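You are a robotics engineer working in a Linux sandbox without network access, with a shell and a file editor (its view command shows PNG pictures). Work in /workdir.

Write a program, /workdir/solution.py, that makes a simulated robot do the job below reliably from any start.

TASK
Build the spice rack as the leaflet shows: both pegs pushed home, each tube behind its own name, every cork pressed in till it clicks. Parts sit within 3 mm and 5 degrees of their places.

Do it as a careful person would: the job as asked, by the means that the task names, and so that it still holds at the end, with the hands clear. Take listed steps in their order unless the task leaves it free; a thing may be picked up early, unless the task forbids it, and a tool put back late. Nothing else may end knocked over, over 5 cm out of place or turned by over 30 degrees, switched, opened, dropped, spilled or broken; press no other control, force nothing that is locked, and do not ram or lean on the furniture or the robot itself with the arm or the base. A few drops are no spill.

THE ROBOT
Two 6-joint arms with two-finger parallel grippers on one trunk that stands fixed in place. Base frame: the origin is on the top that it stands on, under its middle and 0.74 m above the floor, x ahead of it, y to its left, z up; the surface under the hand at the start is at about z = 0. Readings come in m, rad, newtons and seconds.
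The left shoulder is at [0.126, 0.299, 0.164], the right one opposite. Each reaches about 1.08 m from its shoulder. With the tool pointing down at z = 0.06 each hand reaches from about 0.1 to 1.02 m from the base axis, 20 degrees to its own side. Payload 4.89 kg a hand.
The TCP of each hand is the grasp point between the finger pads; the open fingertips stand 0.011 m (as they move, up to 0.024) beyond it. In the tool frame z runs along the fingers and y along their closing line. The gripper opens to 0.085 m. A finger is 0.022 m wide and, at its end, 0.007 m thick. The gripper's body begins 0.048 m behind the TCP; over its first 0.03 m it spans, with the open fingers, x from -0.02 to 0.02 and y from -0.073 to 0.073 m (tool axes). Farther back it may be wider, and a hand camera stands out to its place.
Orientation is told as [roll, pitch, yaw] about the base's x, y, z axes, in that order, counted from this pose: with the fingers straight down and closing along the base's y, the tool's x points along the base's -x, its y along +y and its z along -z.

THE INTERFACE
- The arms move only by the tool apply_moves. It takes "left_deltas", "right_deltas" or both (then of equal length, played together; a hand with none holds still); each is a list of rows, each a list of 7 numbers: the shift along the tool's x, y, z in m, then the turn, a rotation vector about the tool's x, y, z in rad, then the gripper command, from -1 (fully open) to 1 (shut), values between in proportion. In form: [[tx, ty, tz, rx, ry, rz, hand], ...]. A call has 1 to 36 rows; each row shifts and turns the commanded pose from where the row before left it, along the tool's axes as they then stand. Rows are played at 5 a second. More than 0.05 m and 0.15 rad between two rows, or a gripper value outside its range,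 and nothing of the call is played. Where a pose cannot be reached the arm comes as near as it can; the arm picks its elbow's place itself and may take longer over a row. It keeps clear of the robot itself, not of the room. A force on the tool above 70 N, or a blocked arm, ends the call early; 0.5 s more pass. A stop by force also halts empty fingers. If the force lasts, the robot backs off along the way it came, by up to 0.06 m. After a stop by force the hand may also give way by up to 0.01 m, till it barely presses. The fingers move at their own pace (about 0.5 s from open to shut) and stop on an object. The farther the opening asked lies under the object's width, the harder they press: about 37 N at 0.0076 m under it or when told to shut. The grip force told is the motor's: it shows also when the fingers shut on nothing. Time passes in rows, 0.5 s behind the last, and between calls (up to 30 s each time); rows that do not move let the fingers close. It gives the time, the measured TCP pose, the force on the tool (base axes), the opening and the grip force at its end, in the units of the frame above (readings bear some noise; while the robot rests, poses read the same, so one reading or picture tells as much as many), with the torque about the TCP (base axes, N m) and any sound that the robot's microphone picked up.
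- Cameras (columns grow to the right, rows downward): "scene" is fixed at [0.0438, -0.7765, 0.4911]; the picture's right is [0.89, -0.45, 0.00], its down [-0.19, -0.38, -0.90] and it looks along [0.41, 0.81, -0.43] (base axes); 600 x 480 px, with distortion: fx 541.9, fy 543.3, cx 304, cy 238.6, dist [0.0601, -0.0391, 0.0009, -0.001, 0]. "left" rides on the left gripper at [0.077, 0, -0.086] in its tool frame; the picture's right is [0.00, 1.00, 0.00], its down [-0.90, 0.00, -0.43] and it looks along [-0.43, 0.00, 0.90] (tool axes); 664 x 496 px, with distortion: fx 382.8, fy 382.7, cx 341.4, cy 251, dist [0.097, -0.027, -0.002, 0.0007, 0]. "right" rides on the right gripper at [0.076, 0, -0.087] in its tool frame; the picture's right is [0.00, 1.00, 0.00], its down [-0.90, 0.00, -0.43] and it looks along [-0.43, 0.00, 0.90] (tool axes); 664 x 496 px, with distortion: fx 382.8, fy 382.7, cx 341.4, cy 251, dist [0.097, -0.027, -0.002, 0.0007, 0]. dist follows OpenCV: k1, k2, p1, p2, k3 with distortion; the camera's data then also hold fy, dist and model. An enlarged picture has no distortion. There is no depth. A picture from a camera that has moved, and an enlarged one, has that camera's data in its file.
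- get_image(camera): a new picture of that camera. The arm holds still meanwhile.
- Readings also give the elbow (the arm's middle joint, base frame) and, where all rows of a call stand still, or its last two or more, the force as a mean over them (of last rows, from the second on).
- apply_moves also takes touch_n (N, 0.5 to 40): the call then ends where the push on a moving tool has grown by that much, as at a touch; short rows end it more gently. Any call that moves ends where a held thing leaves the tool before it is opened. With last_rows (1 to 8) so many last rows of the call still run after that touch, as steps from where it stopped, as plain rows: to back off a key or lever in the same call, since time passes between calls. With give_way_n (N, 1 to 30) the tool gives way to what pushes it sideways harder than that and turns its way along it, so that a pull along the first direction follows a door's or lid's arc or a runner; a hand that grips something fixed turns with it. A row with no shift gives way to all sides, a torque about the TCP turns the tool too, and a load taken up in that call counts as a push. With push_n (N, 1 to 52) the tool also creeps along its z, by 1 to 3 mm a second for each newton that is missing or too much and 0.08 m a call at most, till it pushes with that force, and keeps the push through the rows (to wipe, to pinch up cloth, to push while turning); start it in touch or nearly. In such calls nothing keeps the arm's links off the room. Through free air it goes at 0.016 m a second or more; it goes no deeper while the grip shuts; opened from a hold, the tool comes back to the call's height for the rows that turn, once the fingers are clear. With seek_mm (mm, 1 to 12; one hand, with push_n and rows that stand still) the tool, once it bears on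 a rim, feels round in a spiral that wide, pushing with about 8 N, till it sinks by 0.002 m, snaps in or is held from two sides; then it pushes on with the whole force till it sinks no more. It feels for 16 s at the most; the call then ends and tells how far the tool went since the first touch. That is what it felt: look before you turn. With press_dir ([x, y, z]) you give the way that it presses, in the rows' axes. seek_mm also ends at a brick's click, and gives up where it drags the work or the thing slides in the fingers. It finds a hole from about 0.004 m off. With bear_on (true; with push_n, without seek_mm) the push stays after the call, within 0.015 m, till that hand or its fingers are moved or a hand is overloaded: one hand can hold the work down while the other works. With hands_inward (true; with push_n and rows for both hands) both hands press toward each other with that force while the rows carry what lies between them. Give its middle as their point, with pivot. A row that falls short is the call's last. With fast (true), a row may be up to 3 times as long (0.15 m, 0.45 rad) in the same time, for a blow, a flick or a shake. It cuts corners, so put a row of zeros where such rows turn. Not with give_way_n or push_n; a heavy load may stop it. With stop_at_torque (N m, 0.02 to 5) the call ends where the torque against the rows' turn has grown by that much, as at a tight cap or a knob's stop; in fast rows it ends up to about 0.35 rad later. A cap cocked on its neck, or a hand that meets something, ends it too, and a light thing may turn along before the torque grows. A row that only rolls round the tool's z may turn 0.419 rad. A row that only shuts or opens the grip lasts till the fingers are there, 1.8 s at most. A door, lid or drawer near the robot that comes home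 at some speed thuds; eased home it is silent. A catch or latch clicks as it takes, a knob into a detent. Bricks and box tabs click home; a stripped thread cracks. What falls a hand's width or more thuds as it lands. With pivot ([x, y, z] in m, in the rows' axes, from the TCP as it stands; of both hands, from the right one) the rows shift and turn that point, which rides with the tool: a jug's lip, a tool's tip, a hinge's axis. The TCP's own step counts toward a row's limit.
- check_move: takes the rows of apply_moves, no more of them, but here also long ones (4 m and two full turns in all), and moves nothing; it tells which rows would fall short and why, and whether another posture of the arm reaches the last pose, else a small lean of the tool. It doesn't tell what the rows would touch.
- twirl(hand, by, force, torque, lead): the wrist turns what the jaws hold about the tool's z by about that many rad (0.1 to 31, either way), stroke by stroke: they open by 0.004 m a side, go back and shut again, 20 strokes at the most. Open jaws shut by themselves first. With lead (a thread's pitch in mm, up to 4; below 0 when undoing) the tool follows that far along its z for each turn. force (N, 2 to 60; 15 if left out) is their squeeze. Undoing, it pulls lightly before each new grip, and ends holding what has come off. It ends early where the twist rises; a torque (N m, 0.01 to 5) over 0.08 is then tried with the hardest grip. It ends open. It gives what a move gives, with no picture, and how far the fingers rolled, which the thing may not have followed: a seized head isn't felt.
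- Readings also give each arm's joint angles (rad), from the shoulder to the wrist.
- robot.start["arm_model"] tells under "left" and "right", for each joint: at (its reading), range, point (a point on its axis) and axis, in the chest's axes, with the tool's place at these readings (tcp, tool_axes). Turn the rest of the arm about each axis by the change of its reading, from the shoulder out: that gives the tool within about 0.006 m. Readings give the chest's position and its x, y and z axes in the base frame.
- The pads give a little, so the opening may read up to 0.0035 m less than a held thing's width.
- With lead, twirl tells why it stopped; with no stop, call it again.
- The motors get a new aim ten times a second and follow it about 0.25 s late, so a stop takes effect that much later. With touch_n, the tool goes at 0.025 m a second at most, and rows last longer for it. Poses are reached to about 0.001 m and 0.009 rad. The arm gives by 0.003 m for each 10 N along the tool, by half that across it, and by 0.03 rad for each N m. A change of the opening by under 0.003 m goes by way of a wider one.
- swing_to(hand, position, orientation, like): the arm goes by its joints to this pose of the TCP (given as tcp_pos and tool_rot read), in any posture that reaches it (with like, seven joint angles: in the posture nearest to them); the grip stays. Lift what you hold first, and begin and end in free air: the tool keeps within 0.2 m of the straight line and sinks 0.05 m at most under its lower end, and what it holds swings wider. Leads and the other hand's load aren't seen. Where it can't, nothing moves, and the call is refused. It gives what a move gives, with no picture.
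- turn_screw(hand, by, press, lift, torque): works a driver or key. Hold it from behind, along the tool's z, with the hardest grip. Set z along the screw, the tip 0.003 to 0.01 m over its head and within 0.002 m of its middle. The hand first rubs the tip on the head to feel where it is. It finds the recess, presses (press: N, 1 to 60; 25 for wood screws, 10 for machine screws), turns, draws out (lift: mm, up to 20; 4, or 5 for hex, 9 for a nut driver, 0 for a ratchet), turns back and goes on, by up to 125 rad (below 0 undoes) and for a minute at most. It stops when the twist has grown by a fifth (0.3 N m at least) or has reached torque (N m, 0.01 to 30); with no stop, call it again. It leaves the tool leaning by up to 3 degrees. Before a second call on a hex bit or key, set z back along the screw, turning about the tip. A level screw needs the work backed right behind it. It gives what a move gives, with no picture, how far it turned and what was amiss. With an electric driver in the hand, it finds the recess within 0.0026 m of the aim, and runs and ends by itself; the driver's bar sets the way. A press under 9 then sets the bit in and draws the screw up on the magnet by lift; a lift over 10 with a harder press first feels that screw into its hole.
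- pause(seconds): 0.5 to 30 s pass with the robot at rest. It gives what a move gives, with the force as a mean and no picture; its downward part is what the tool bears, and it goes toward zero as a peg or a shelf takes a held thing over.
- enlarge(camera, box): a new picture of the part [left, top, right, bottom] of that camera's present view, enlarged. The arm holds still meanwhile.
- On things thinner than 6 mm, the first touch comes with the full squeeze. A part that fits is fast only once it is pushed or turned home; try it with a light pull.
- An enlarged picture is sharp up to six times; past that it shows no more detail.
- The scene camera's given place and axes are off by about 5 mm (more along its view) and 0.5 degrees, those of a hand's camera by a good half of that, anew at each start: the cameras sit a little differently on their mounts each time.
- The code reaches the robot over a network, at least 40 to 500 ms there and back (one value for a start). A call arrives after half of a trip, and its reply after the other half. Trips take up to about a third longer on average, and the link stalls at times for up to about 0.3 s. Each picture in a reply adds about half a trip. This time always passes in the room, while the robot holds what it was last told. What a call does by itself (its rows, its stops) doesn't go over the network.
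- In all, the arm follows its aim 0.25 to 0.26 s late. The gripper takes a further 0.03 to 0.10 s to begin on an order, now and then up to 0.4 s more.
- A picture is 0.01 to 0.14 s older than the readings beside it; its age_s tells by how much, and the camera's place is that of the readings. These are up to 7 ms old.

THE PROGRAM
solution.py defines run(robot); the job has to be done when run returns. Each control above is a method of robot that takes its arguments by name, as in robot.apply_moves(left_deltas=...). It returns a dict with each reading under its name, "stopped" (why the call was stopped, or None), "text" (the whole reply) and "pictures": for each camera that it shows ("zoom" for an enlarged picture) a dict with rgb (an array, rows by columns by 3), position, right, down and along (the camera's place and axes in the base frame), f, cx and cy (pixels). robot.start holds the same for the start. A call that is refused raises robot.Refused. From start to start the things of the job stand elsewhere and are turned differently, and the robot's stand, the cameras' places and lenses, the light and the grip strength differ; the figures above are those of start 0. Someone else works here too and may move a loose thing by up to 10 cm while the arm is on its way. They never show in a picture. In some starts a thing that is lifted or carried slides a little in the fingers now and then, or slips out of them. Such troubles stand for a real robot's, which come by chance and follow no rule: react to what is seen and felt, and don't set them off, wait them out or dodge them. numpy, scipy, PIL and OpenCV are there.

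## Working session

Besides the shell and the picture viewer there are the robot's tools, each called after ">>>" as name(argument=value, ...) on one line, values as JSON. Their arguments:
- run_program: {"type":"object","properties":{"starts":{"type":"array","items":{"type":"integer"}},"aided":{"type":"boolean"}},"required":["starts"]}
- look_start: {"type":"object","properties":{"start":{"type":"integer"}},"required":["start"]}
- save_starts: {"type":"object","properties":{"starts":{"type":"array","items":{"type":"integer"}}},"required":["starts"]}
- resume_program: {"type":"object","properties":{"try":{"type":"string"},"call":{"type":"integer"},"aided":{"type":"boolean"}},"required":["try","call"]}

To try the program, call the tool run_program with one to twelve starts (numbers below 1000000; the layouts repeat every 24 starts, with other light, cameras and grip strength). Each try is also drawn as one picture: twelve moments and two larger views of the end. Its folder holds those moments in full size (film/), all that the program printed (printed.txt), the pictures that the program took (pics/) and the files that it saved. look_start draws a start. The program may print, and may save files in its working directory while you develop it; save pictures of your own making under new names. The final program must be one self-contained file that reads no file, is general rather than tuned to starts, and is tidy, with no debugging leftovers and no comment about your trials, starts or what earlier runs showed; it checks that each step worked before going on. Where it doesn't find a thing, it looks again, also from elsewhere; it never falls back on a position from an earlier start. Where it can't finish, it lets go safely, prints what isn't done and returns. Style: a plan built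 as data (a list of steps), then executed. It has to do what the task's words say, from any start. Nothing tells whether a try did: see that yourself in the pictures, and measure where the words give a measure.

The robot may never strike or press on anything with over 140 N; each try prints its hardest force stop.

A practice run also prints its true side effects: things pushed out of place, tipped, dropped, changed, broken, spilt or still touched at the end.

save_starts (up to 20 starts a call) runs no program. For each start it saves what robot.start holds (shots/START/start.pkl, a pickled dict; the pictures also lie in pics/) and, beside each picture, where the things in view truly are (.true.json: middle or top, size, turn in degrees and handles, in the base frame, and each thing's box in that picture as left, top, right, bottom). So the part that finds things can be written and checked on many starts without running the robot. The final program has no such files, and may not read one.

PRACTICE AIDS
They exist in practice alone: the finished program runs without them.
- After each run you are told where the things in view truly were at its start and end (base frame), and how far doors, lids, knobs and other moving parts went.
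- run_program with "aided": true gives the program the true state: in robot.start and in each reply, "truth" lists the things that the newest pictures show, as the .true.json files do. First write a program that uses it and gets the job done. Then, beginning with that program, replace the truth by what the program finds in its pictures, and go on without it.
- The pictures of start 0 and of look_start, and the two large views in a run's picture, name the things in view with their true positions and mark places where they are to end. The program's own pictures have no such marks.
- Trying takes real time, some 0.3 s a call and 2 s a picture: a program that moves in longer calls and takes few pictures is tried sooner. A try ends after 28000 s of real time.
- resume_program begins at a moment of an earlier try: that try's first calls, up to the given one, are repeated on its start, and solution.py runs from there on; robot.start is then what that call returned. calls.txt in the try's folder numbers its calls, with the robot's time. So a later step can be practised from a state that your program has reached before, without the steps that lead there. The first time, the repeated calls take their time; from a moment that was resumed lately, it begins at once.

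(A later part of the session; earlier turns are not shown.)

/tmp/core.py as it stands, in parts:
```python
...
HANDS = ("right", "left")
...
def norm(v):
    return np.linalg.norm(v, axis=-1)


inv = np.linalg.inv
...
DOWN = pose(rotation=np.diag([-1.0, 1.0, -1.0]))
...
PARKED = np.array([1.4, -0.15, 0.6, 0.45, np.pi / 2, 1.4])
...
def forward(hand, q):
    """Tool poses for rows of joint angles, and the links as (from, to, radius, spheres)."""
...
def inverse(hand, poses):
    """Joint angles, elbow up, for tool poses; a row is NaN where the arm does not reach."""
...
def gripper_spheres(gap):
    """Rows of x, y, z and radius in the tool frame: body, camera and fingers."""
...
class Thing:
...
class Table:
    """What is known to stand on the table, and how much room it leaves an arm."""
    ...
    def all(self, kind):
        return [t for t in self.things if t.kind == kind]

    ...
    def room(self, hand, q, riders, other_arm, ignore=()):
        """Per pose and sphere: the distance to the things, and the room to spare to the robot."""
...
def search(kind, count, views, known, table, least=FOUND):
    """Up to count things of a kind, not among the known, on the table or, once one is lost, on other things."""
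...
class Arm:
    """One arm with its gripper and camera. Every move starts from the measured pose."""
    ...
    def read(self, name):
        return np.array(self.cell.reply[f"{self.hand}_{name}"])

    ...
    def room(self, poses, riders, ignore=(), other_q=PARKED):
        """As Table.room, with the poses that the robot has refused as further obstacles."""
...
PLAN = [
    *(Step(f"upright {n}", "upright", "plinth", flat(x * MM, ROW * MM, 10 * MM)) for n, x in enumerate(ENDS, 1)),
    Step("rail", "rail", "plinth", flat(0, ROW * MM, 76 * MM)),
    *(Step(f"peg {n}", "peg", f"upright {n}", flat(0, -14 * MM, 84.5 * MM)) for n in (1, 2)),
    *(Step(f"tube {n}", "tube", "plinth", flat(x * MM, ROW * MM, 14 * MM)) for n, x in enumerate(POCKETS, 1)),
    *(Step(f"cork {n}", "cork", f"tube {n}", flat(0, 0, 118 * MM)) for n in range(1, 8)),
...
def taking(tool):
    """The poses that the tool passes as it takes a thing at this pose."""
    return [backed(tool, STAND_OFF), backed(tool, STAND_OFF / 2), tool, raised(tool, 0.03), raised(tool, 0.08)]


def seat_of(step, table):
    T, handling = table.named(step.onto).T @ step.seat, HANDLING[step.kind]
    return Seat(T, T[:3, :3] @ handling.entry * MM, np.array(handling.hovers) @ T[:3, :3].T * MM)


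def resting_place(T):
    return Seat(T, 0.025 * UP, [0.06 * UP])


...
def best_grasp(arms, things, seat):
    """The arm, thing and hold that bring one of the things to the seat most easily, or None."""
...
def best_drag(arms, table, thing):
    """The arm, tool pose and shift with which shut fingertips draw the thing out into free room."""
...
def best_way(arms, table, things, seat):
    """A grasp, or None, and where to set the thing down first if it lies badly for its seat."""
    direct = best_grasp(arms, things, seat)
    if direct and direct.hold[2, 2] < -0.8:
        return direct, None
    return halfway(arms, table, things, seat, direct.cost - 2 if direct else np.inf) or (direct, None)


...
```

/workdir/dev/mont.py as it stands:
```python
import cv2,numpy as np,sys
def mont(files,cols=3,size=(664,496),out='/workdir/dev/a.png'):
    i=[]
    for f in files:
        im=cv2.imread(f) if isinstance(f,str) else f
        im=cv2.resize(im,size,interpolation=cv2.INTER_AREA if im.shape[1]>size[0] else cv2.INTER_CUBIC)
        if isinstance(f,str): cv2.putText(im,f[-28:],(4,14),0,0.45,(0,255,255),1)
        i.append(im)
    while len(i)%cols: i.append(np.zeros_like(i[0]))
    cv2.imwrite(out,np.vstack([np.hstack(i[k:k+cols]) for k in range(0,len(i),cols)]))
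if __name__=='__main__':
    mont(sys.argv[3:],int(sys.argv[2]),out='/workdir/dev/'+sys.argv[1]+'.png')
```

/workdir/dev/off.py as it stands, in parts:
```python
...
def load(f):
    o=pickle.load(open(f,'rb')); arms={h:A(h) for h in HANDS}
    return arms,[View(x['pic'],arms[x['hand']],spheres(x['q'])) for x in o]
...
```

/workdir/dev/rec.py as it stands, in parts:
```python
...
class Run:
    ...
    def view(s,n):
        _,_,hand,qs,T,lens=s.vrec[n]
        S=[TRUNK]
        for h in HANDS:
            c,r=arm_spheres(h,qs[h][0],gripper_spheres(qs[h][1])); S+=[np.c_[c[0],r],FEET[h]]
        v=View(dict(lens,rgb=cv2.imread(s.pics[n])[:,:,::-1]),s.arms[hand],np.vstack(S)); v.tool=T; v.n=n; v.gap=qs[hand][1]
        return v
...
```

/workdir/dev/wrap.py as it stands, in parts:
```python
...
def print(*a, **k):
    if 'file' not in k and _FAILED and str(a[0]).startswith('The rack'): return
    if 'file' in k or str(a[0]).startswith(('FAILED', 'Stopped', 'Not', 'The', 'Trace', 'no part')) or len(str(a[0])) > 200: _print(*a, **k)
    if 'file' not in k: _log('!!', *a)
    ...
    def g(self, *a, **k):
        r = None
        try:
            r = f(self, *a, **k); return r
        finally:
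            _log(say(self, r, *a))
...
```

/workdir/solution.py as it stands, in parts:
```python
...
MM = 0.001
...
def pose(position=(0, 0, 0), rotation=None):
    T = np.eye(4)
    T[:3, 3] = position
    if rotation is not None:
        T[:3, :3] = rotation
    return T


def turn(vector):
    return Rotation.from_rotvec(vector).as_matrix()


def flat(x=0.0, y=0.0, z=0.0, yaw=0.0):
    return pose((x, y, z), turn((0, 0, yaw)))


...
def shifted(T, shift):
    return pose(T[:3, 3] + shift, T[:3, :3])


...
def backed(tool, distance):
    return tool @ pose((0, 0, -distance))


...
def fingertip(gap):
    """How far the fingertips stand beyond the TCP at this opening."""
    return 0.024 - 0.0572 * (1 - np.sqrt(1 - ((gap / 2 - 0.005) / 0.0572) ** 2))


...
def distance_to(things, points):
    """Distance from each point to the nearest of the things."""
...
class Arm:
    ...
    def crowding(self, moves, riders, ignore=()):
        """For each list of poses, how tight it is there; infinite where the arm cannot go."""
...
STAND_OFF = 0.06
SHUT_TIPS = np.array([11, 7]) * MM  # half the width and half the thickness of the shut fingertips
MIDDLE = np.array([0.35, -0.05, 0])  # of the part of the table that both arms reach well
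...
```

```bash
cd /workdir && cp /tmp/final_038.py solution.py && sed -n 88,194p solution.py; cat dev/t_plan.py | head -50; cat dev/rec.py | head -60; sed -n 100,120p runs/039_start304/calls.txt
```

```text
inv = np.linalg.inv
UP = np.array([0.0, 0.0, 1.0])
DOWN = pose(rotation=np.diag([-1.0, 1.0, -1.0]))


# ---------------------------------------------------------------- the robot's own shape

SHOULDER = np.array([0.06, -0.42, 0.164])
MIRROR = {"right": np.ones(3), "left": np.array([1.0, -1.0, 1.0])}
JOINT_LOW = np.array([-2.9, -1.6, 0.3, -1.1, 0.5, -2.98])
JOINT_HIGH = np.array([2.9, 1.9, 2.8, 4.7, 2.65, 2.98])
PARKED = np.array([1.4, -0.15, 0.6, 0.45, np.pi / 2, 1.4])
HOME = np.array([0.35, -0.25, 0.3])  # a point well within the right arm's reach
OPEN = 0.085


def lawful(q):
    return ((q > JOINT_LOW) & (q < JOINT_HIGH)).all(axis=1)


def forward(hand, q):
    """Tool poses for rows of joint angles, and the links as (from, to, radius, spheres)."""
    q1, q2, q3, q4, q5, q6 = np.atleast_2d(q).T[:, :, None]
    out = np.hstack([np.cos(q1), np.sin(q1), 0 * q1])
    side = np.cross(UP, out)
    upper = np.sin(q2) * out + np.cos(q2) * UP
    fore = np.sin(q2 + q3) * out + np.cos(q2 + q3) * UP
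    wrist = np.cos(q2 + q3 - q4) * out - np.sin(q2 + q3 - q4) * UP
    z = np.cross(side, wrist) * np.sin(q5) + side * np.cos(q5)
    x = -wrist * np.cos(q6) - np.cross(z, wrist) * np.sin(q6)
    base = SHOULDER + 0 * out
    elbow = base + 0.425 * upper + 0.007 * side
    first = elbow + 0.392 * fore
    second = first + 0.127 * side
    third = second + 0.1 * wrist
    links = [(base + 0.04 * side, base + 0.165 * side, 0.069, 4),
             (base + 0.138 * side + 0.05 * upper, base + 0.138 * side + 0.4 * upper, 0.052, 9),
             (elbow + 0.02 * side, elbow + 0.14 * side, 0.056, 4),
             (elbow + 0.04 * fore, first, 0.041, 10),
             (first - 0.02 * side, second, 0.042, 5),
             (second + 0.04 * wrist, third + 0.01 * wrist, 0.042, 3),
             (third - 0.02 * z, third + 0.06 * z, 0.042, 3)]
    m = MIRROR[hand]
    T = np.tile(np.eye(4), (len(q1), 1, 1))
    T[:, :3, :3] = np.stack([x, np.cross(z, x), z], axis=2) * m * m[:, None]
    T[:, :3, 3] = (third + 0.242 * z) * m
    return T, [(a * m, b * m, radius, count) for a, b, radius, count in links]


def inverse(hand, poses):
    """Joint angles, elbow up, for tool poses; a row is NaN where the arm does not reach."""
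    T, m = np.reshape(poses, (-1, 4, 4)), MIRROR[hand]
    x, z = T[:, :3, 0] * m, T[:, :3, 2] * m
    d = T[:, :3, 3] * m - 0.242 * z - SHOULDER
    with np.errstate(invalid="ignore"):
        q1 = np.arctan2(d[:, 1], d[:, 0]) - np.arcsin(0.134 / np.hypot(d[:, 0], d[:, 1]))
        out = np.stack([np.cos(q1), np.sin(q1), 0 * q1], axis=1)
        pitch = np.arctan2(-(z * out).sum(1), -z[:, 2])
        wrist = np.cos(pitch)[:, None] * out - np.sin(pitch)[:, None] * UP
        d = d - 0.1 * wrist
        far, high = (d * out).sum(1), d[:, 2]
        q3 = np.arccos((far ** 2 + high ** 2 - 0.425 ** 2 - 0.392 ** 2) / (2 * 0.425 * 0.392))
        q2 = np.arctan2(far, high) - np.arctan2(0.392 * np.sin(q3), 0.425 + 0.392 * np.cos(q3))
        q5 = np.arccos((z * np.cross(UP, out)).sum(1))
    q6 = np.arctan2(-(x * np.cross(z, wrist)).sum(1), -(x * wrist).sum(1))
    return np.stack([q1, q2, q3, q2 + q3 - pitch, q5, q6], axis=1)


def fingertip(gap):
    """How far the fingertips stand beyond the TCP at this opening."""
    return 0.024 - 0.0572 * (1 - np.sqrt(1 - ((gap / 2 - 0.005) / 0.0572) ** 2))


def gripper_spheres(gap):
    """Rows of x, y, z and radius in the tool frame: body, camera and fingers."""
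    half, tip = gap / 2 / MM, fingertip(gap) / MM
    balls = [(0, 0, -150, 42), (0, 0, -120, 43), (0, 0, -88, 41), (-38, 0, -100, 24),
             (50, 0, -118, 24), (81, 0, -98, 32)]
    for s in (-1, 1):
        balls += [(0, s * 48, -72, 22), (0, s * (34 + half / 2), -52, 18), (0, s * (half + 6), tip - 19, 6)]
        for x in (-7, 0, 7):
            balls += [(x, s * (half + 4), tip - back, 4.3) for back in (4, 11, 18, 25)]
        for x in (-6, 6):
            balls += [(x, s * (half + 8), tip - 33, 8), (x, s * (half + 17), tip - 49, 13)]
    return np.array(balls) * MM


def arm_spheres(hand, q, riders):
    """Centres (poses, spheres, 3) and radii of the arm's links, then of what rides on the tool."""
    T, links = forward(hand, q)
    centres = [np.linspace(a, b, count, axis=1) for a, b, _, count in links]
    radii = [np.full(count, radius) for _, _, radius, count in links]
    centres.append(np.einsum("nij,kj->nki", T[:, :3, :3], riders[:, :3]) + T[:, None, :3, 3])
    return np.concatenate(centres, axis=1), np.concatenate(radii + [riders[:, 3]])


def column(start, end, radius, count):
    return np.c_[np.linspace(start, end, count), np.full(count, radius)]


UPPER_ARM, WRIST = 13, 27  # where, among the spheres, the one ends and the other begins
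TRUNK = np.vstack([column((0, 0, 0.08), (-0.13, 0, 0.9), 0.026, 30),
                   column((-0.07, 0, 0.05), (0.02, 0, 0.05), 0.05, 4),
                   column((0, 0, 0.01), (-0.12, 0, 0.93), 0.055, 2)])
FEET = {hand: column((0.06, -0.42 * m[1], 0.02), (0.06, -0.42 * m[1], 0.185), 0.064, 6)
exec(open('/workdir/dev/off.py').read())
for f in ('d_arm','e_plan'): exec(compile(open(f'/workdir/src/{f}.py').read(),f,'exec'))
N=['red pepper','oregano','turmeric','cajun','garlic','cayenne','curry']
class C:
    def __init__(s):
        s.table=Table(); s.arms=[Arm(s,h) for h in HANDS]; s.dice=np.random.default_rng(0); s.reply={}
        for a in s.arms: s.set(a,forward(a.hand,PARKED)[0][0]); s.reply[a.hand+'_finger_gap']=.085
    def set(s,a,T): s.reply[a.hand+'_tcp_pos']=T[:3,3]; s.reply[a.hand+'_tool_rot']=Rotation.from_matrix((T@inv(DOWN))[:3,:3]).as_euler('xyz')
    def go(s,a,T):
        try: n=len(a.route(T))
        except Trouble: n=0
        s.set(a,T); return {0:'!',3:'',4:'v'}[n]
def sim(s):
    F=pickle.load(open(f'/tmp/found{s}.pkl','rb')); c=C(); tb=c.table; tb.things=[Thing(*t) for t in F['things']]; tb.low,tb.high=F['low'],F['high']
    tb.things[0].name='plinth'; out=[]; t0=time.time()
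    for t in tb.all('tube'): t.name='tube %d'%(1+N.index(min(tr(s,'tube'),key=lambda u:norm(t.T[:2,3]-u['centre'][:2]))['name'][:-5]))
    def do(st,g,seat):
        a=g.arm; r=''
        if np.abs(a.other.q-PARKED).max()>.05: r+=c.go(a.other,forward(a.other.hand,PARKED)[0][0])
        take=g.thing.T@inv(g.hold); put=seat.T@g.spin@inv(g.hold); c.reply[a.hand+'_finger_gap']=g.opening
        r+=c.go(a,backed(take,.06)).replace('!','?'); a.load,a.hold=g.thing,g.hold; c.set(a,raised(take,.03)); r+=c.go(a,shifted(put,seat.hovers[g.hover])); a.load=None; c.set(a,backed(put,.06))
        g.thing.T=seat.T
        lean=round(np.degrees(np.arccos(min(1,-g.hold[2,2]))))
        out.append(f"{st.name[0]}{a.hand[0].upper()}{g.cost:.1f}{'/%d'%lean if lean else ''}{'n' if g.opening-g.width<.01 else ''}{'s' if st.kind=='tube' and g.spin[0,0]<.99 else ''}{r}")
    for st in PLAN:
        seat=seat_of(st,tb); L=[t for t in tb.all(st.kind) if not t.built and t.name in ('',st.name)]
        g,rp=best_way(c.arms,tb,L,seat)
        if rp: out.append('(stage'); do(st,g,rp); out.append(f'{rp.T[:3,3]})'); g,rp=best_way(c.arms,tb,L,seat)
        if not g: out.append(f'{st.name}:NONE'); L[0].T=seat.T; L[0].built=True; L[0].name=st.name; continue
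        do(st,g,seat); g.thing.built=True; g.thing.name=st.name
        try:
            a,T=best_push(c.arms,g.thing,seat,.021 if st.kind=='peg' else .01); l=np.degrees(np.arccos(min(1,-T[2,2])))
            if l>1: out[-1]+=f'P{a.hand[0]}{l:.0f}'
        except Trouble: out[-1]+='NOPUSH'
    print(s,'%.0fs'%(time.time()-t0),*out,flush=True)
for s in sys.argv[1:]: sim(int(s))
"""offline access to a run's recorded views and fits"""
import glob,pickle,sys,os,json
os.chdir('/workdir'); sys.path.insert(0,'/workdir/dev')
for f in sorted(glob.glob('/workdir/src/[a-f]*.py')): exec(compile(open(f).read(),f,'exec'))
from mont import mont
np.set_printoptions(precision=2,suppress=True,linewidth=170)
class A_:
    def __init__(s,h): s.hand=h; s.mount=np.zeros(6)
class Run:
    def __init__(s,name):
        s.dir=sorted(glob.glob(f'/workdir/runs/{name}*'))[0]
        s.rec=pickle.load(open(s.dir+'/rec.pkl','rb'))
        s.pics=[f for f in sorted(glob.glob(s.dir+'/pics/*.png'),key=lambda f:int(os.path.basename(f).split('_')[0])) if not os.path.basename(f).startswith('000')]
        s.vrec={r[1]:r for r in s.rec if r[0]=='view'}
        s.fits=[r for r in s.rec if r[0]=='fit']; s.states=[r for r in s.rec if r[0]=='state']
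        s.arms={h:A_(h) for h in HANDS}
        if s.states:
            for h in HANDS: s.arms[h].mount=s.states[-1][4][h]
        s.pics=s.pics[len(s.pics)-len(s.vrec):]
    def view(s,n):
        _,_,hand,qs,T,lens=s.vrec[n]
        S=[TRUNK]
        for h in HANDS:
            c,r=arm_spheres(h,qs[h][0],gripper_spheres(qs[h][1])); S+=[np.c_[c[0],r],FEET[h]]
        v=View(dict(lens,rgb=cv2.imread(s.pics[n])[:,:,::-1]),s.arms[hand],np.vstack(S)); v.tool=T; v.n=n; v.gap=qs[hand][1]
        return v
    def fits_of(s,n,who=None): return [f for f in s.fits if f[5]==[n] and (who is None or f[1]==who)]
def crop(view,layers,around=(),size=(660,660),pad=25,box=None):
    """layers: [(thing,colour)]"""
    uvs=[visible_edges(t,view,list(around))[1] for t,_ in layers]
    a=np.vstack(uvs+[view.project(layers[0][0].middle)[None]]); lo,hi=np.clip(a.min(0)-pad,0,view.size),np.clip(a.max(0)+pad,0,view.size)
    if box: lo,hi=np.array(box[:2]),np.array(box[2:])
    k=min(np.array(size)/(hi-lo)); c=(lo+hi)/2; t=np.array(size)/2-k*c
    im=cv2.warpAffine(view.rgb[:,:,::-1].astype(np.uint8),np.array([[k,0,t[0]],[0,k,t[1]]]),size,flags=cv2.INTER_CUBIC)
    for uv,(_,col) in zip(uvs,layers):
        for u in uv*k+t: cv2.circle(im,(int(u[0]*16),int(u[1]*16)),22,col,-1,cv2.LINE_AA,4)
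    cv2.putText(im,f'v{view.n}',(4,16),0,0.6,(0,255,255),1)
    return im
RED,GREEN=(0,0,255),(0,255,0)
def show(run,items,cols=3,size=(660,660)):
    ims=[]
    for n,who in items:
        v=run.view(n)
        fs=run.fits_of(n,who); groups={}
        for f in fs: groups.setdefault((f[1],f[2]),[]).append(f)
        for g in groups.values():
            f=list(max(g,key=lambda f:f[9])); f[3]=g[0][3]
            ims.append(crop(v,[(Thing(f[2],f[3]),RED),(Thing(f[2],f[4]),GREEN)],[Thing(k,T) for k,T in f[8]],size))
    mont(ims,min(cols,len(ims)),size)
if __name__=='__main__':
    show(Run(sys.argv[1]),[(int(a.split(':')[0]),(a.split(':')+[None])[1]) for a in sys.argv[2:]])
100 211.3 s apply_moves
101 211.7 s get_image
102 212.3 s check_move
103 215.7 s apply_moves
104 216.1 s get_image
105 246.4 s check_move
106 246.9 s check_move
107 247.3 s check_move
108 249.8 s check_move
109 253.5 s apply_moves
110 254.0 s check_move
111 254.5 s check_move
112 255.0 s check_move
113 257.5 s check_move
114 257.9 s check_move
115 258.4 s check_move
116 260.9 s apply_moves
117 261.3 s check_move
118 264.9 s apply_moves
119 265.3 s get_image
120 265.9 s check_move
```

```bash
cd /workdir && cat > /tmp/gaps.py <<'E'
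import glob,re,pickle,numpy as np,collections
D=collections.defaultdict(list)
for d in sorted(glob.glob('runs/03[0-9]_start*')):
    try: L=open(d+'/log.txt').read().split('\n'); R=pickle.load(open(d+'/rec.pkl','rb'))
    except Exception: continue
    views={r[1]:r for r in R if r[0]=='view'}
    fits=[r for r in R if r[0]=='fit' and r[1]=='measure_part' and r[2]=='tube']
    fit={r[5][0]:r for r in fits}
    for i,l in enumerate(L):
        if l.startswith('pick tube') and 'lean 0' in l:
            v=None;g=[]
            for m in L[i+1:i+14]:
                a=re.search(r'fit measure_part tube v\[(\d+)\]',m)
                if a: v=int(a[1])
                a=re.search(r'pick F=.*gap=([\d.]+)',m)
                if a: g.append(float(a[1]))
                if 'HOLD' in m or m.startswith('!!'): break
            if v in fit and g and g[-1]<0.026:
                T=views[v][4];P=fit[v][4]
                rel=np.degrees(np.arctan2(T[1,1],T[0,1])-np.arctan2(P[1,1],P[0,1]))
                D[int(round((rel%180)/15))%12*15].append(g[-1]*1e3)
for k in sorted(D): print(k,len(D[k]),round(np.mean(D[k]),2),round(np.std(D[k]),2))
E
python3 /tmp/gaps.py
```

```text
0 50 24.36 0.14
15 123 24.8 0.15
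30 1 24.8 0.0
165 54 24.76 0.15
```

View /workdir/runs/039_start304/film.png

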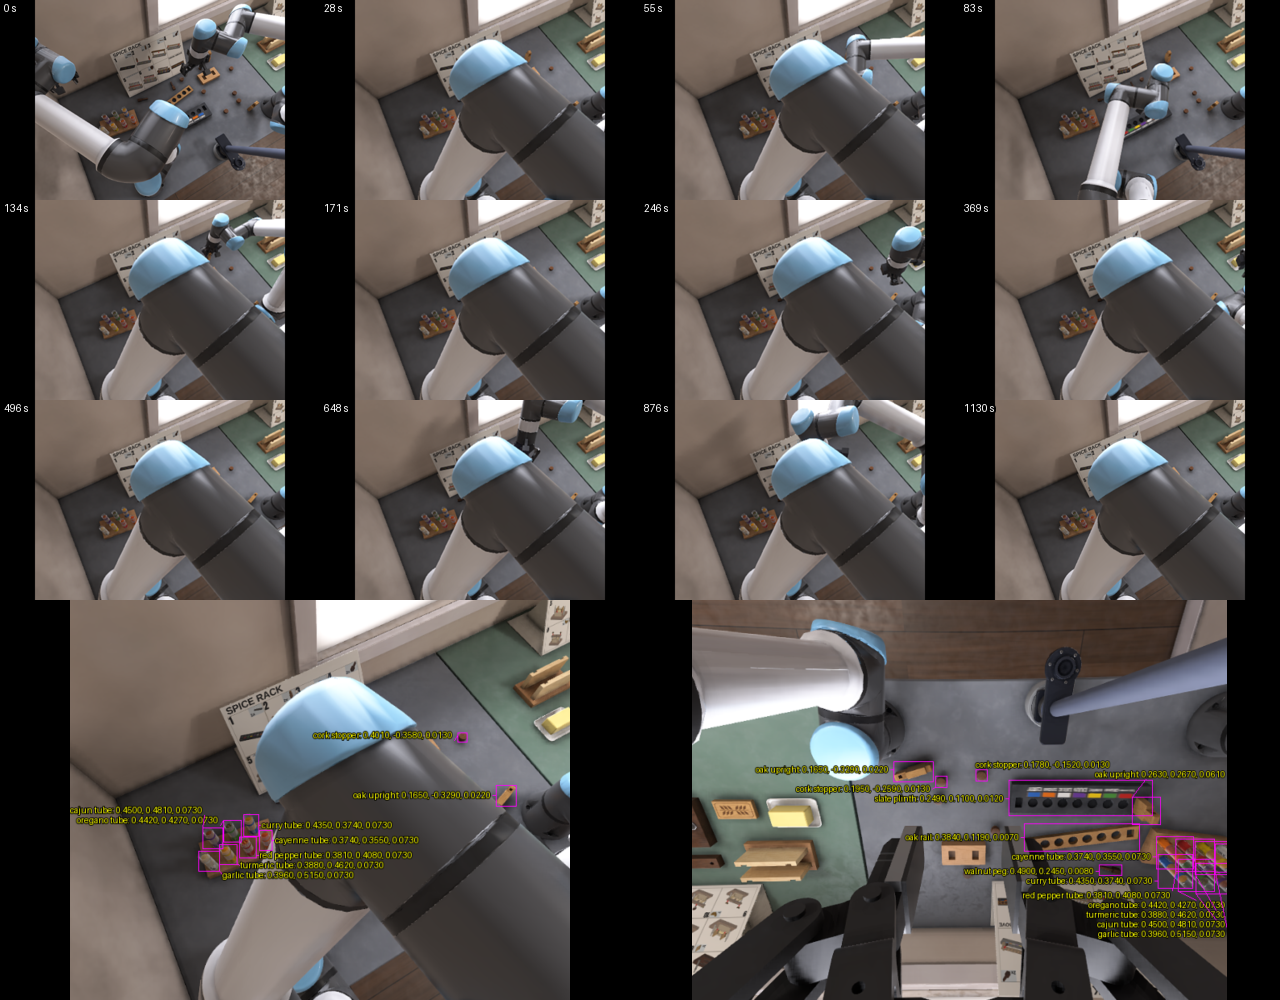

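```bash
cd /workdir && cat > /tmp/t304.py <<'E'
exec(open('/workdir/dev/rec.py').read().split("if __name__")[0])
import time
class C:
    def __init__(s):
        s.table=Table(); s.arms=[Arm(s,h) for h in HANDS]; s.dice=np.random.default_rng(0); s.reply={}
        for a in s.arms: s.set(a,forward(a.hand,PARKED)[0][0]); s.reply[a.hand+'_finger_gap']=.085
    def set(s,a,T): s.reply[a.hand+'_tcp_pos']=T[:3,3]; s.reply[a.hand+'_tool_rot']=Rotation.from_matrix((T@inv(DOWN))[:3,:3]).as_euler('xyz')
R=Run('039_start304'); st=R.states[1]
def world():
    c=C(); tb=c.table; tb.things=[Thing(*t) for t in st[3]]; tb.low,tb.high=st[5],st[6]
    up=[t for t in tb.all('upright') if not t.built][0]
    return c,tb,up
if __name__=='__main__':
    c,tb,up=world()
    print([ (f[1],Thing('upright',f[4]).middle*1e3,round(f[9],2)) for f in R.fits if f[2]=='upright'][:12])
    f=[f for f in R.fits if f[2]=='upright' and norm(Thing('upright',f[4]).middle-[.165,-.329,.022])<.004][0]
    up.T=f[4]; print(up.T)
    pickle.dump(up.T,open('/tmp/upT.pkl','wb'))
    seat=seat_of(PLAN[1],tb)
    def desc(g):
        if g is None: return None
        tool=g.thing.T@inv(g.hold); th,ro=g.arm.room(taking(tool),gripper_spheres(g.opening),[up])
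        return g.arm.hand,round(g.cost,2),'tcp',tool[:3,3]*1e3,'z',tool[:3,2],'x',tool[:3,0],'robot room',ro.min(axis=1)*1e3,ro.argmin(axis=1),'q',inverse(g.arm.hand,tool)[0]
    t=time.time(); print('direct',desc(best_grasp(c.arms,[up],seat)),time.time()-t)
    for a in c.arms: print('rest',desc(best_grasp([a],[up],resting_place(up.T))))
    t=time.time(); g,sp=best_way(c.arms,tb,[up],seat); print('way',desc(g),sp and sp.T[:3,3],time.time()-t)
    try: a,tool,way=best_drag(c.arms,tb,up); print('drag',a.hand,tool[:3,3],tool[:3,2],way)
    except Trouble as e: print(e)
E
python3 /tmp/t304.py; grep -h "check " runs/03[0-9]*/log.txt | grep -c body;  grep -h "check " runs/03[0-9]*/log.txt | sed -e 's/.*row [0-9]*: //' | cut -c1-60 | sed -e 's/[0-9.]\+/N/g' | sort | uniq -c
```

```text
[('measure_part', array([ 536.69, -260.46,   50.5 ]), 0.84), ('measure_hold', array([260.88, 269.17, 122.19]), 0.6), ('measure_hold', array([263.01, 268.7 , 116.62]), 0.83), ('measure_hold', array([263.03, 268.7 , 116.55]), 0.83), ('measure_hold', array([263.27, 268.7 , 115.8 ]), 0.82), ('measure_hold', array([263.04, 268.7 , 116.57]), 0.83), ('measure_hold', array([263.13, 268.77, 114.79]), 0.7), ('measure_hold', array([263.32, 268.69, 115.74]), 0.82), ('measure_hold', array([262.86, 268.93, 107.92]), 0.52), ('measure_hold', array([263.07, 268.82, 102.7 ]), 0.53), ('measure_hold', array([260.59, 269.28,  94.03]), 0.43), ('measure_hold', array([259.97, 269.33,  89.94]), 0.43)]
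26
     26 the arm would meet the robot's body; short by N m and N
Traceback (most recent call last):
  File "/tmp/t304.py", line 16, in <module>
    f=[f for f in R.fits if f[2]=='upright' and norm(Thing('upright',f[4]).middle-[.165,-.329,.022])<.004][0]
      ~~~~~~~~~~~~~~~~~~~~~~~~~~~~~~~~~~~~~~~~~~~~~~~~~~~~~~~~~~~~~~~~~~~~~~~~~~~~~~~~~~~~~~~~~~~~~~~~~~~~^^^
IndexError: list index out of range
```

```bash
cd /workdir && python3 - <<'E'
s=open('/tmp/t304.py').read()
a=s.index("    print([ (f[1]"); b=s.index("    pickle.dump")
s=s[:a]+"""    ts=search('upright',1,[R.view(n) for n in (20,21,22)],[t for t in tb.things if t is not up],tb); up.T=ts[0].T; print(up.middle*1e3,up.T)
"""+s[b:]
open('/tmp/t304.py','w').write(s)
E
python3 /tmp/t304.py; grep -n "check " runs/03[0-9]*/log.txt | grep -v 039_ | cut -c1-150
```

```text
[ 165.14 -329.3    22.  ] [[ 0.95 -0.    0.3   0.15]
 [ 0.3   0.   -0.95 -0.28]
 [ 0.    1.    0.    0.02]
 [ 0.    0.    0.    1.  ]]
direct None 0.20629501342773438
rest ('right', np.float64(8.96), 'tcp', array([ 165.49, -330.41,   35.34]), 'z', array([ 0.21, -0.67, -0.71]), 'x', array([ 0.21, -0.67,  0.71]), 'robot room', array([36.75, 24.49, 10.81, 10.71,  2.18]), array([74, 81, 81, 81, 63]), 'q', array([ 0.82, -0.18,  2.76,  2.12,  2.24, -0.9 ]))
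rest ('left', np.float64(5.56), 'tcp', array([ 167.4 , -336.48,   28.97]), 'z', array([ 0.21, -0.67, -0.71]), 'x', array([-0.21,  0.67, -0.71]), 'robot room', array([36.47, 24.68, 11.07, 11.14, 11.79]), array([47, 60, 60, 60, 60]), 'q', array([ 1.25,  0.79,  1.79,  3.37,  1.56, -0.01]))
way ('right', np.float64(7.21), 'tcp', array([ 165.49, -330.41,   35.34]), 'z', array([ 0.21, -0.67, -0.71]), 'x', array([ 0.21, -0.67,  0.71]), 'robot room', array([36.75, 24.49, 10.81, 10.71,  2.18]), array([74, 81, 81, 81, 63]), 'q', array([ 0.82, -0.18,  2.76,  2.12,  2.24, -0.9 ])) [ 0.28 -0.13  0.02] 1.7153995037078857
no way to grip the upright, nor to draw it out
runs/032_start241/log.txt:397:   check 451 left hand would fall short: row 15, 16 (row 15: the arm would meet the robot's body; short by 0.02 m and 0.
runs/032_start241/log.txt:398:   check 452 left hand would fall short: row 15, 16 (row 15: the arm would meet the robot's body; short by 0.02 m and 0.
runs/032_start241/log.txt:399:   check 453 left hand would fall short: row 15, 16 (row 15: the arm would meet the robot's body; short by 0.02 m and 0.
runs/032_start241/log.txt:400:   check 454 left hand would fall short: row 23, 24 (row 23: the arm would meet the robot's body; short by 0.029 m and 0
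runs/032_start241/log.txt:401:   check 455 left hand would fall short: row 23, 24 (row 23: the arm would meet the robot's body; short by 0.029 m and 0
runs/032_start241/log.txt:402:   check 456 left hand would fall short: row 23, 24 (row 23: the arm would meet the robot's body; short by 0.029 m and 0
runs/032_start241/log.txt:408:   check 466 ight hand would fall short: row 1, 2, 3, 4, 5 (row 1: the arm would meet the robot's body; short by 0.011 m
runs/033_start260/log.txt:580:   check 621 left hand would fall short: row 20 (row 20: the arm would meet the robot's body; short by 0.021 m and 0.0 r
runs/033_start260/log.txt:581:   check 622 left hand would fall short: row 20 (row 20: the arm would meet the robot's body; short by 0.021 m and 0.0 r
runs/033_start260/log.txt:582:   check 623 left hand would fall short: row 20 (row 20: the arm would meet the robot's body; short by 0.021 m and 0.0 r
runs/034_start265/log.txt:479:   check 448 and would fall short: row 1, 2, 3, 4, 5, 6, 7 (row 1: the arm would meet the robot's body; short by 0.012 m
runs/036_start285/log.txt:88:   check 138 left hand would fall short: row 26 (row 26: the arm would meet the robot's body; short by 0.013 m and 0.0 ra
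runs/036_start285/log.txt:89:   check 139 left hand would fall short: row 26 (row 26: the arm would meet the robot's body; short by 0.013 m and 0.0 ra
runs/036_start285/log.txt:90:   check 140 left hand would fall short: row 26 (row 26: the arm would meet the robot's body; short by 0.013 m and 0.0 ra
runs/036_start285/log.txt:98:   check 153 left hand would fall short: row 29 (row 29: the arm would meet the robot's body; short by 0.011 m and 0.0 ra
runs/036_start285/log.txt:99:   check 154 left hand would fall short: row 29 (row 29: the arm would meet the robot's body; short by 0.011 m and 0.0 ra
runs/036_start285/log.txt:100:   check 155 left hand would fall short: row 29 (row 29: the arm would meet the robot's body; short by 0.011 m and 0.0 r
```

```bash
cd /workdir && cat > /tmp/t2.py <<'E'
exec(open('/tmp/t304.py').read().split("\nif __name__")[0])
c,tb,thing=world(); thing.T=pickle.load(open('/tmp/upT.pkl','rb'))
others, points = [t for t in tb.things if t is not thing], thing.points
top = points[points[:, 2] > points[:, 2].max() - 1.5 * MM].mean(axis=0)
ways = [turn((0, 0, yaw)) @ X * 0.04 for yaw in np.radians(np.arange(0, 360, 15))]
way = min(ways, key=lambda way: norm(thing.middle + way - MIDDLE)+ sum(np.exp(-distance_to(others, points + share * way) / 0.03).mean() for share in (0.3, 1)))
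print(top*1e3,way*1e3)
out=[]
for arm, yaw, lean in product(c.arms, np.radians(np.arange(0, 360, 30)), np.linspace(-0.75, 0.75, 7)):
    corner = np.array([-np.sign(lean) * SHUT_TIPS[0], 0, fingertip(0)])
    tool = flat(*top, yaw) @ DOWN @ pose(rotation=turn(lean * Y)) @ pose(-corner)
    moves=[backed(tool, STAND_OFF), tool, shifted(tool, way)]
    th,ro=arm.room(moves,gripper_spheres(0),[thing])
    out.append((ro.min()*1e3,th.min()*1e3,arm.hand,np.degrees(yaw),lean,ro.min(0).argmin(),arm.crowding([moves],gripper_spheres(0),[thing])[0]))
for o in sorted(out,key=lambda o:-o[0])[:10]: print(o)
E
python3 /tmp/t2.py; sed -n 190,196p solution.py; grep -n "fell\|drag\|DRAG\|drawn" runs/03[3-7]*/log.txt | cut -c1-140 | head -50
```

```text
[ 161.99 -319.29   44.  ] [-28.28 -28.28   0.  ]
(np.float64(1.1806104819192462), np.float64(33.22523749677046), 'left', np.float64(270.0), np.float64(-0.75), np.int64(47), np.float64(inf))
(np.float64(1.0927099494241685), np.float64(45.35331051558867), 'left', np.float64(180.0), np.float64(-0.75), np.int64(66), np.float64(inf))
(np.float64(0.13626490225947946), np.float64(28.391125143667672), 'left', np.float64(210.00000000000003), np.float64(-0.75), np.int64(66), np.float64(inf))
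(np.float64(0.11362960987443965), np.float64(30.312731394107868), 'left', np.float64(239.99999999999997), np.float64(-0.75), np.int64(47), np.float64(inf))
(np.float64(-0.9147649335434007), np.float64(45.35331051558862), 'left', np.float64(29.999999999999996), np.float64(0.75), np.int64(43), np.float64(inf))
(np.float64(-0.976268324380837), np.float64(45.35331051558853), 'left', np.float64(59.99999999999999), np.float64(0.75), np.int64(43), np.float64(inf))
(np.float64(-1.3756317883164109), np.float64(45.128032401978274), 'left', np.float64(180.0), np.float64(-0.5), np.int64(79), np.float64(inf))
(np.float64(-1.7033449305251074), np.float64(45.128032401978274), 'left', np.float64(270.0), np.float64(-0.5), np.int64(60), np.float64(inf))
(np.float64(-3.3494161861037166), np.float64(45.12803240197824), 'left', np.float64(210.00000000000003), np.float64(-0.5), np.int64(66), np.float64(inf))
(np.float64(-3.354920315710504), np.float64(45.12803240197819), 'left', np.float64(239.99999999999997), np.float64(-0.5), np.int64(47), np.float64(inf))
UPPER_ARM, WRIST = 13, 27  # where, among the spheres, the one ends and the other begins
TRUNK = np.vstack([column((0, 0, 0.08), (-0.13, 0, 0.9), 0.026, 30),
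                   column((-0.07, 0, 0.05), (0.02, 0, 0.05), 0.05, 4),
                   column((0, 0, 0.01), (-0.12, 0, 0.93), 0.055, 2)])
FEET = {hand: column((0.06, -0.42 * m[1], 0.02), (0.06, -0.42 * m[1], 0.185), 0.064, 6)
        for hand, m in MIRROR.items()}

runs/033_start255/log.txt:155:pick-drag peg [493.7 -47.6   8. ]
runs/033_start255/log.txt:156:!! peg 2: the peg could not be gripped where it lay, and was drawn out
runs/033_start255/log.txt:171:pick-drag peg [492.3 -47.5   8. ]
runs/033_start255/log.txt:172:!! peg 2: the peg could not be gripped where it lay, and was drawn out
runs/033_start257/log.txt:194:pick-drag peg [273.5 -42.7   8. ]
runs/033_start257/log.txt:210:pick-drag peg [273.6 -43.8  14.4]
runs/033_start257/log.txt:211:!! peg 2: the peg could not be gripped where it lay, and was drawn out
runs/033_start257/log.txt:223:pick-drag peg [273.5 -42.6   8. ]
runs/033_start257/log.txt:288:pick-drag peg [273.3 -42.    8. ]
runs/033_start257/log.txt:748:pick-drag cork [229.5 188.7  37. ]
runs/033_start257/log.txt:754:pick-drag cork [245.9  28.3  37. ]
runs/033_start258/log.txt:388:pick-drag tube [550.   21.9  12.6]
runs/033_start258/log.txt:646:pick-drag tube [631.1 199.6  12.6]
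runs/033_start258/log.txt:664:pick-drag tube [657.5 198.5  12.6]
runs/033_start259/log.txt:164:pick-drag upright [399.1 448.7  37. ]
runs/033_start259/log.txt:258:pick-drag upright [678.5 238.7   9. ]
runs/033_start259/log.txt:392:pick-drag upright [427.4 432.3  30.5]
runs/034_start265/log.txt:478:!! cork 7: the left arm fell short of a pose
runs/035_start274/log.txt:219:pick-drag peg [ 349.2 -137.6    8. ]
runs/035_start274/log.txt:220:!! peg 2: the peg could not be gripped where it lay, and was drawn out
runs/035_start274/log.txt:232:pick-drag peg [317.4 -83.1  32. ]
runs/035_start274/log.txt:246:pick-drag peg [269.7 115.4  56.1]
runs/035_start277/log.txt:92:pick-drag upright [472.5 190.8  22. ]
runs/035_start277/log.txt:93:!! upright 2: the upright could not be gripped where it lay, and was drawn out
runs/035_start277/log.txt:114:pick-drag upright [471.9 190.7  22. ]
runs/035_start277/log.txt:115:!! upright 2: the upright could not be gripped where it lay, and was drawn out
runs/035_start278/log.txt:304:pick-drag peg [ 473.  -187.4    8. ]
runs/035_start278/log.txt:305:!! peg 2: the peg could not be gripped where it lay, and was drawn out
runs/035_start278/log.txt:374:pick-drag peg [ 469.1 -165.8   20.6]
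runs/035_start278/log.txt:375:!! peg 2: the peg could not be gripped where it lay, and was drawn out
runs/035_start278/log.txt:432:pick-drag peg [ 473.9 -211.8    7.2]
runs/035_start278/log.txt:433:!! peg 2: the peg could not be gripped where it lay, and was drawn out
runs/035_start278/log.txt:522:pick-drag peg [278.3 217.3  32. ]
runs/035_start278/log.txt:611:pick-drag peg [ 471.9 -185.     8. ]
runs/035_start278/log.txt:612:!! peg 2: the peg could not be gripped where it lay, and was drawn out
runs/035_start278/log.txt:721:pick-drag peg [ 473.1 -216.5    8. ]
runs/035_start278/log.txt:722:!! peg 2: the peg could not be gripped where it lay, and was drawn out
runs/035_start281/log.txt:246:pick-drag peg [194.  193.2  32. ]
runs/035_start283/log.txt:67:pick-drag upright [365.1 425.   50. ]
runs/036_start281/log.txt:266:pick-drag peg [269.   68.4   8. ]
runs/036_start281/log.txt:282:pick-drag peg [267.8  70.    8. ]
runs/036_start281/log.txt:298:pick-drag peg [265.8  63.4  25.9]
runs/036_start281/log.txt:314:pick-drag peg [267.9  69.7   8. ]
runs/036_start281/log.txt:330:pick-drag peg [265.7  63.5  26. ]
runs/036_start281/log.txt:372:pick-drag peg [268.6  69.4   8. ]
runs/036_start281/log.txt:388:pick-drag peg [235.  160.1  31.9]
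runs/036_start281/log.txt:473:pick-drag peg [268.9  69.5   8. ]
runs/036_start285/log.txt:91:pick-drag upright [ 156.8 -352.4    9. ]
runs/036_start285/log.txt:101:pick-drag upright [ 157.2 -352.1    9. ]
runs/036_start285/log.txt:111:pick-drag upright [ 157.  -352.4    9. ]
```

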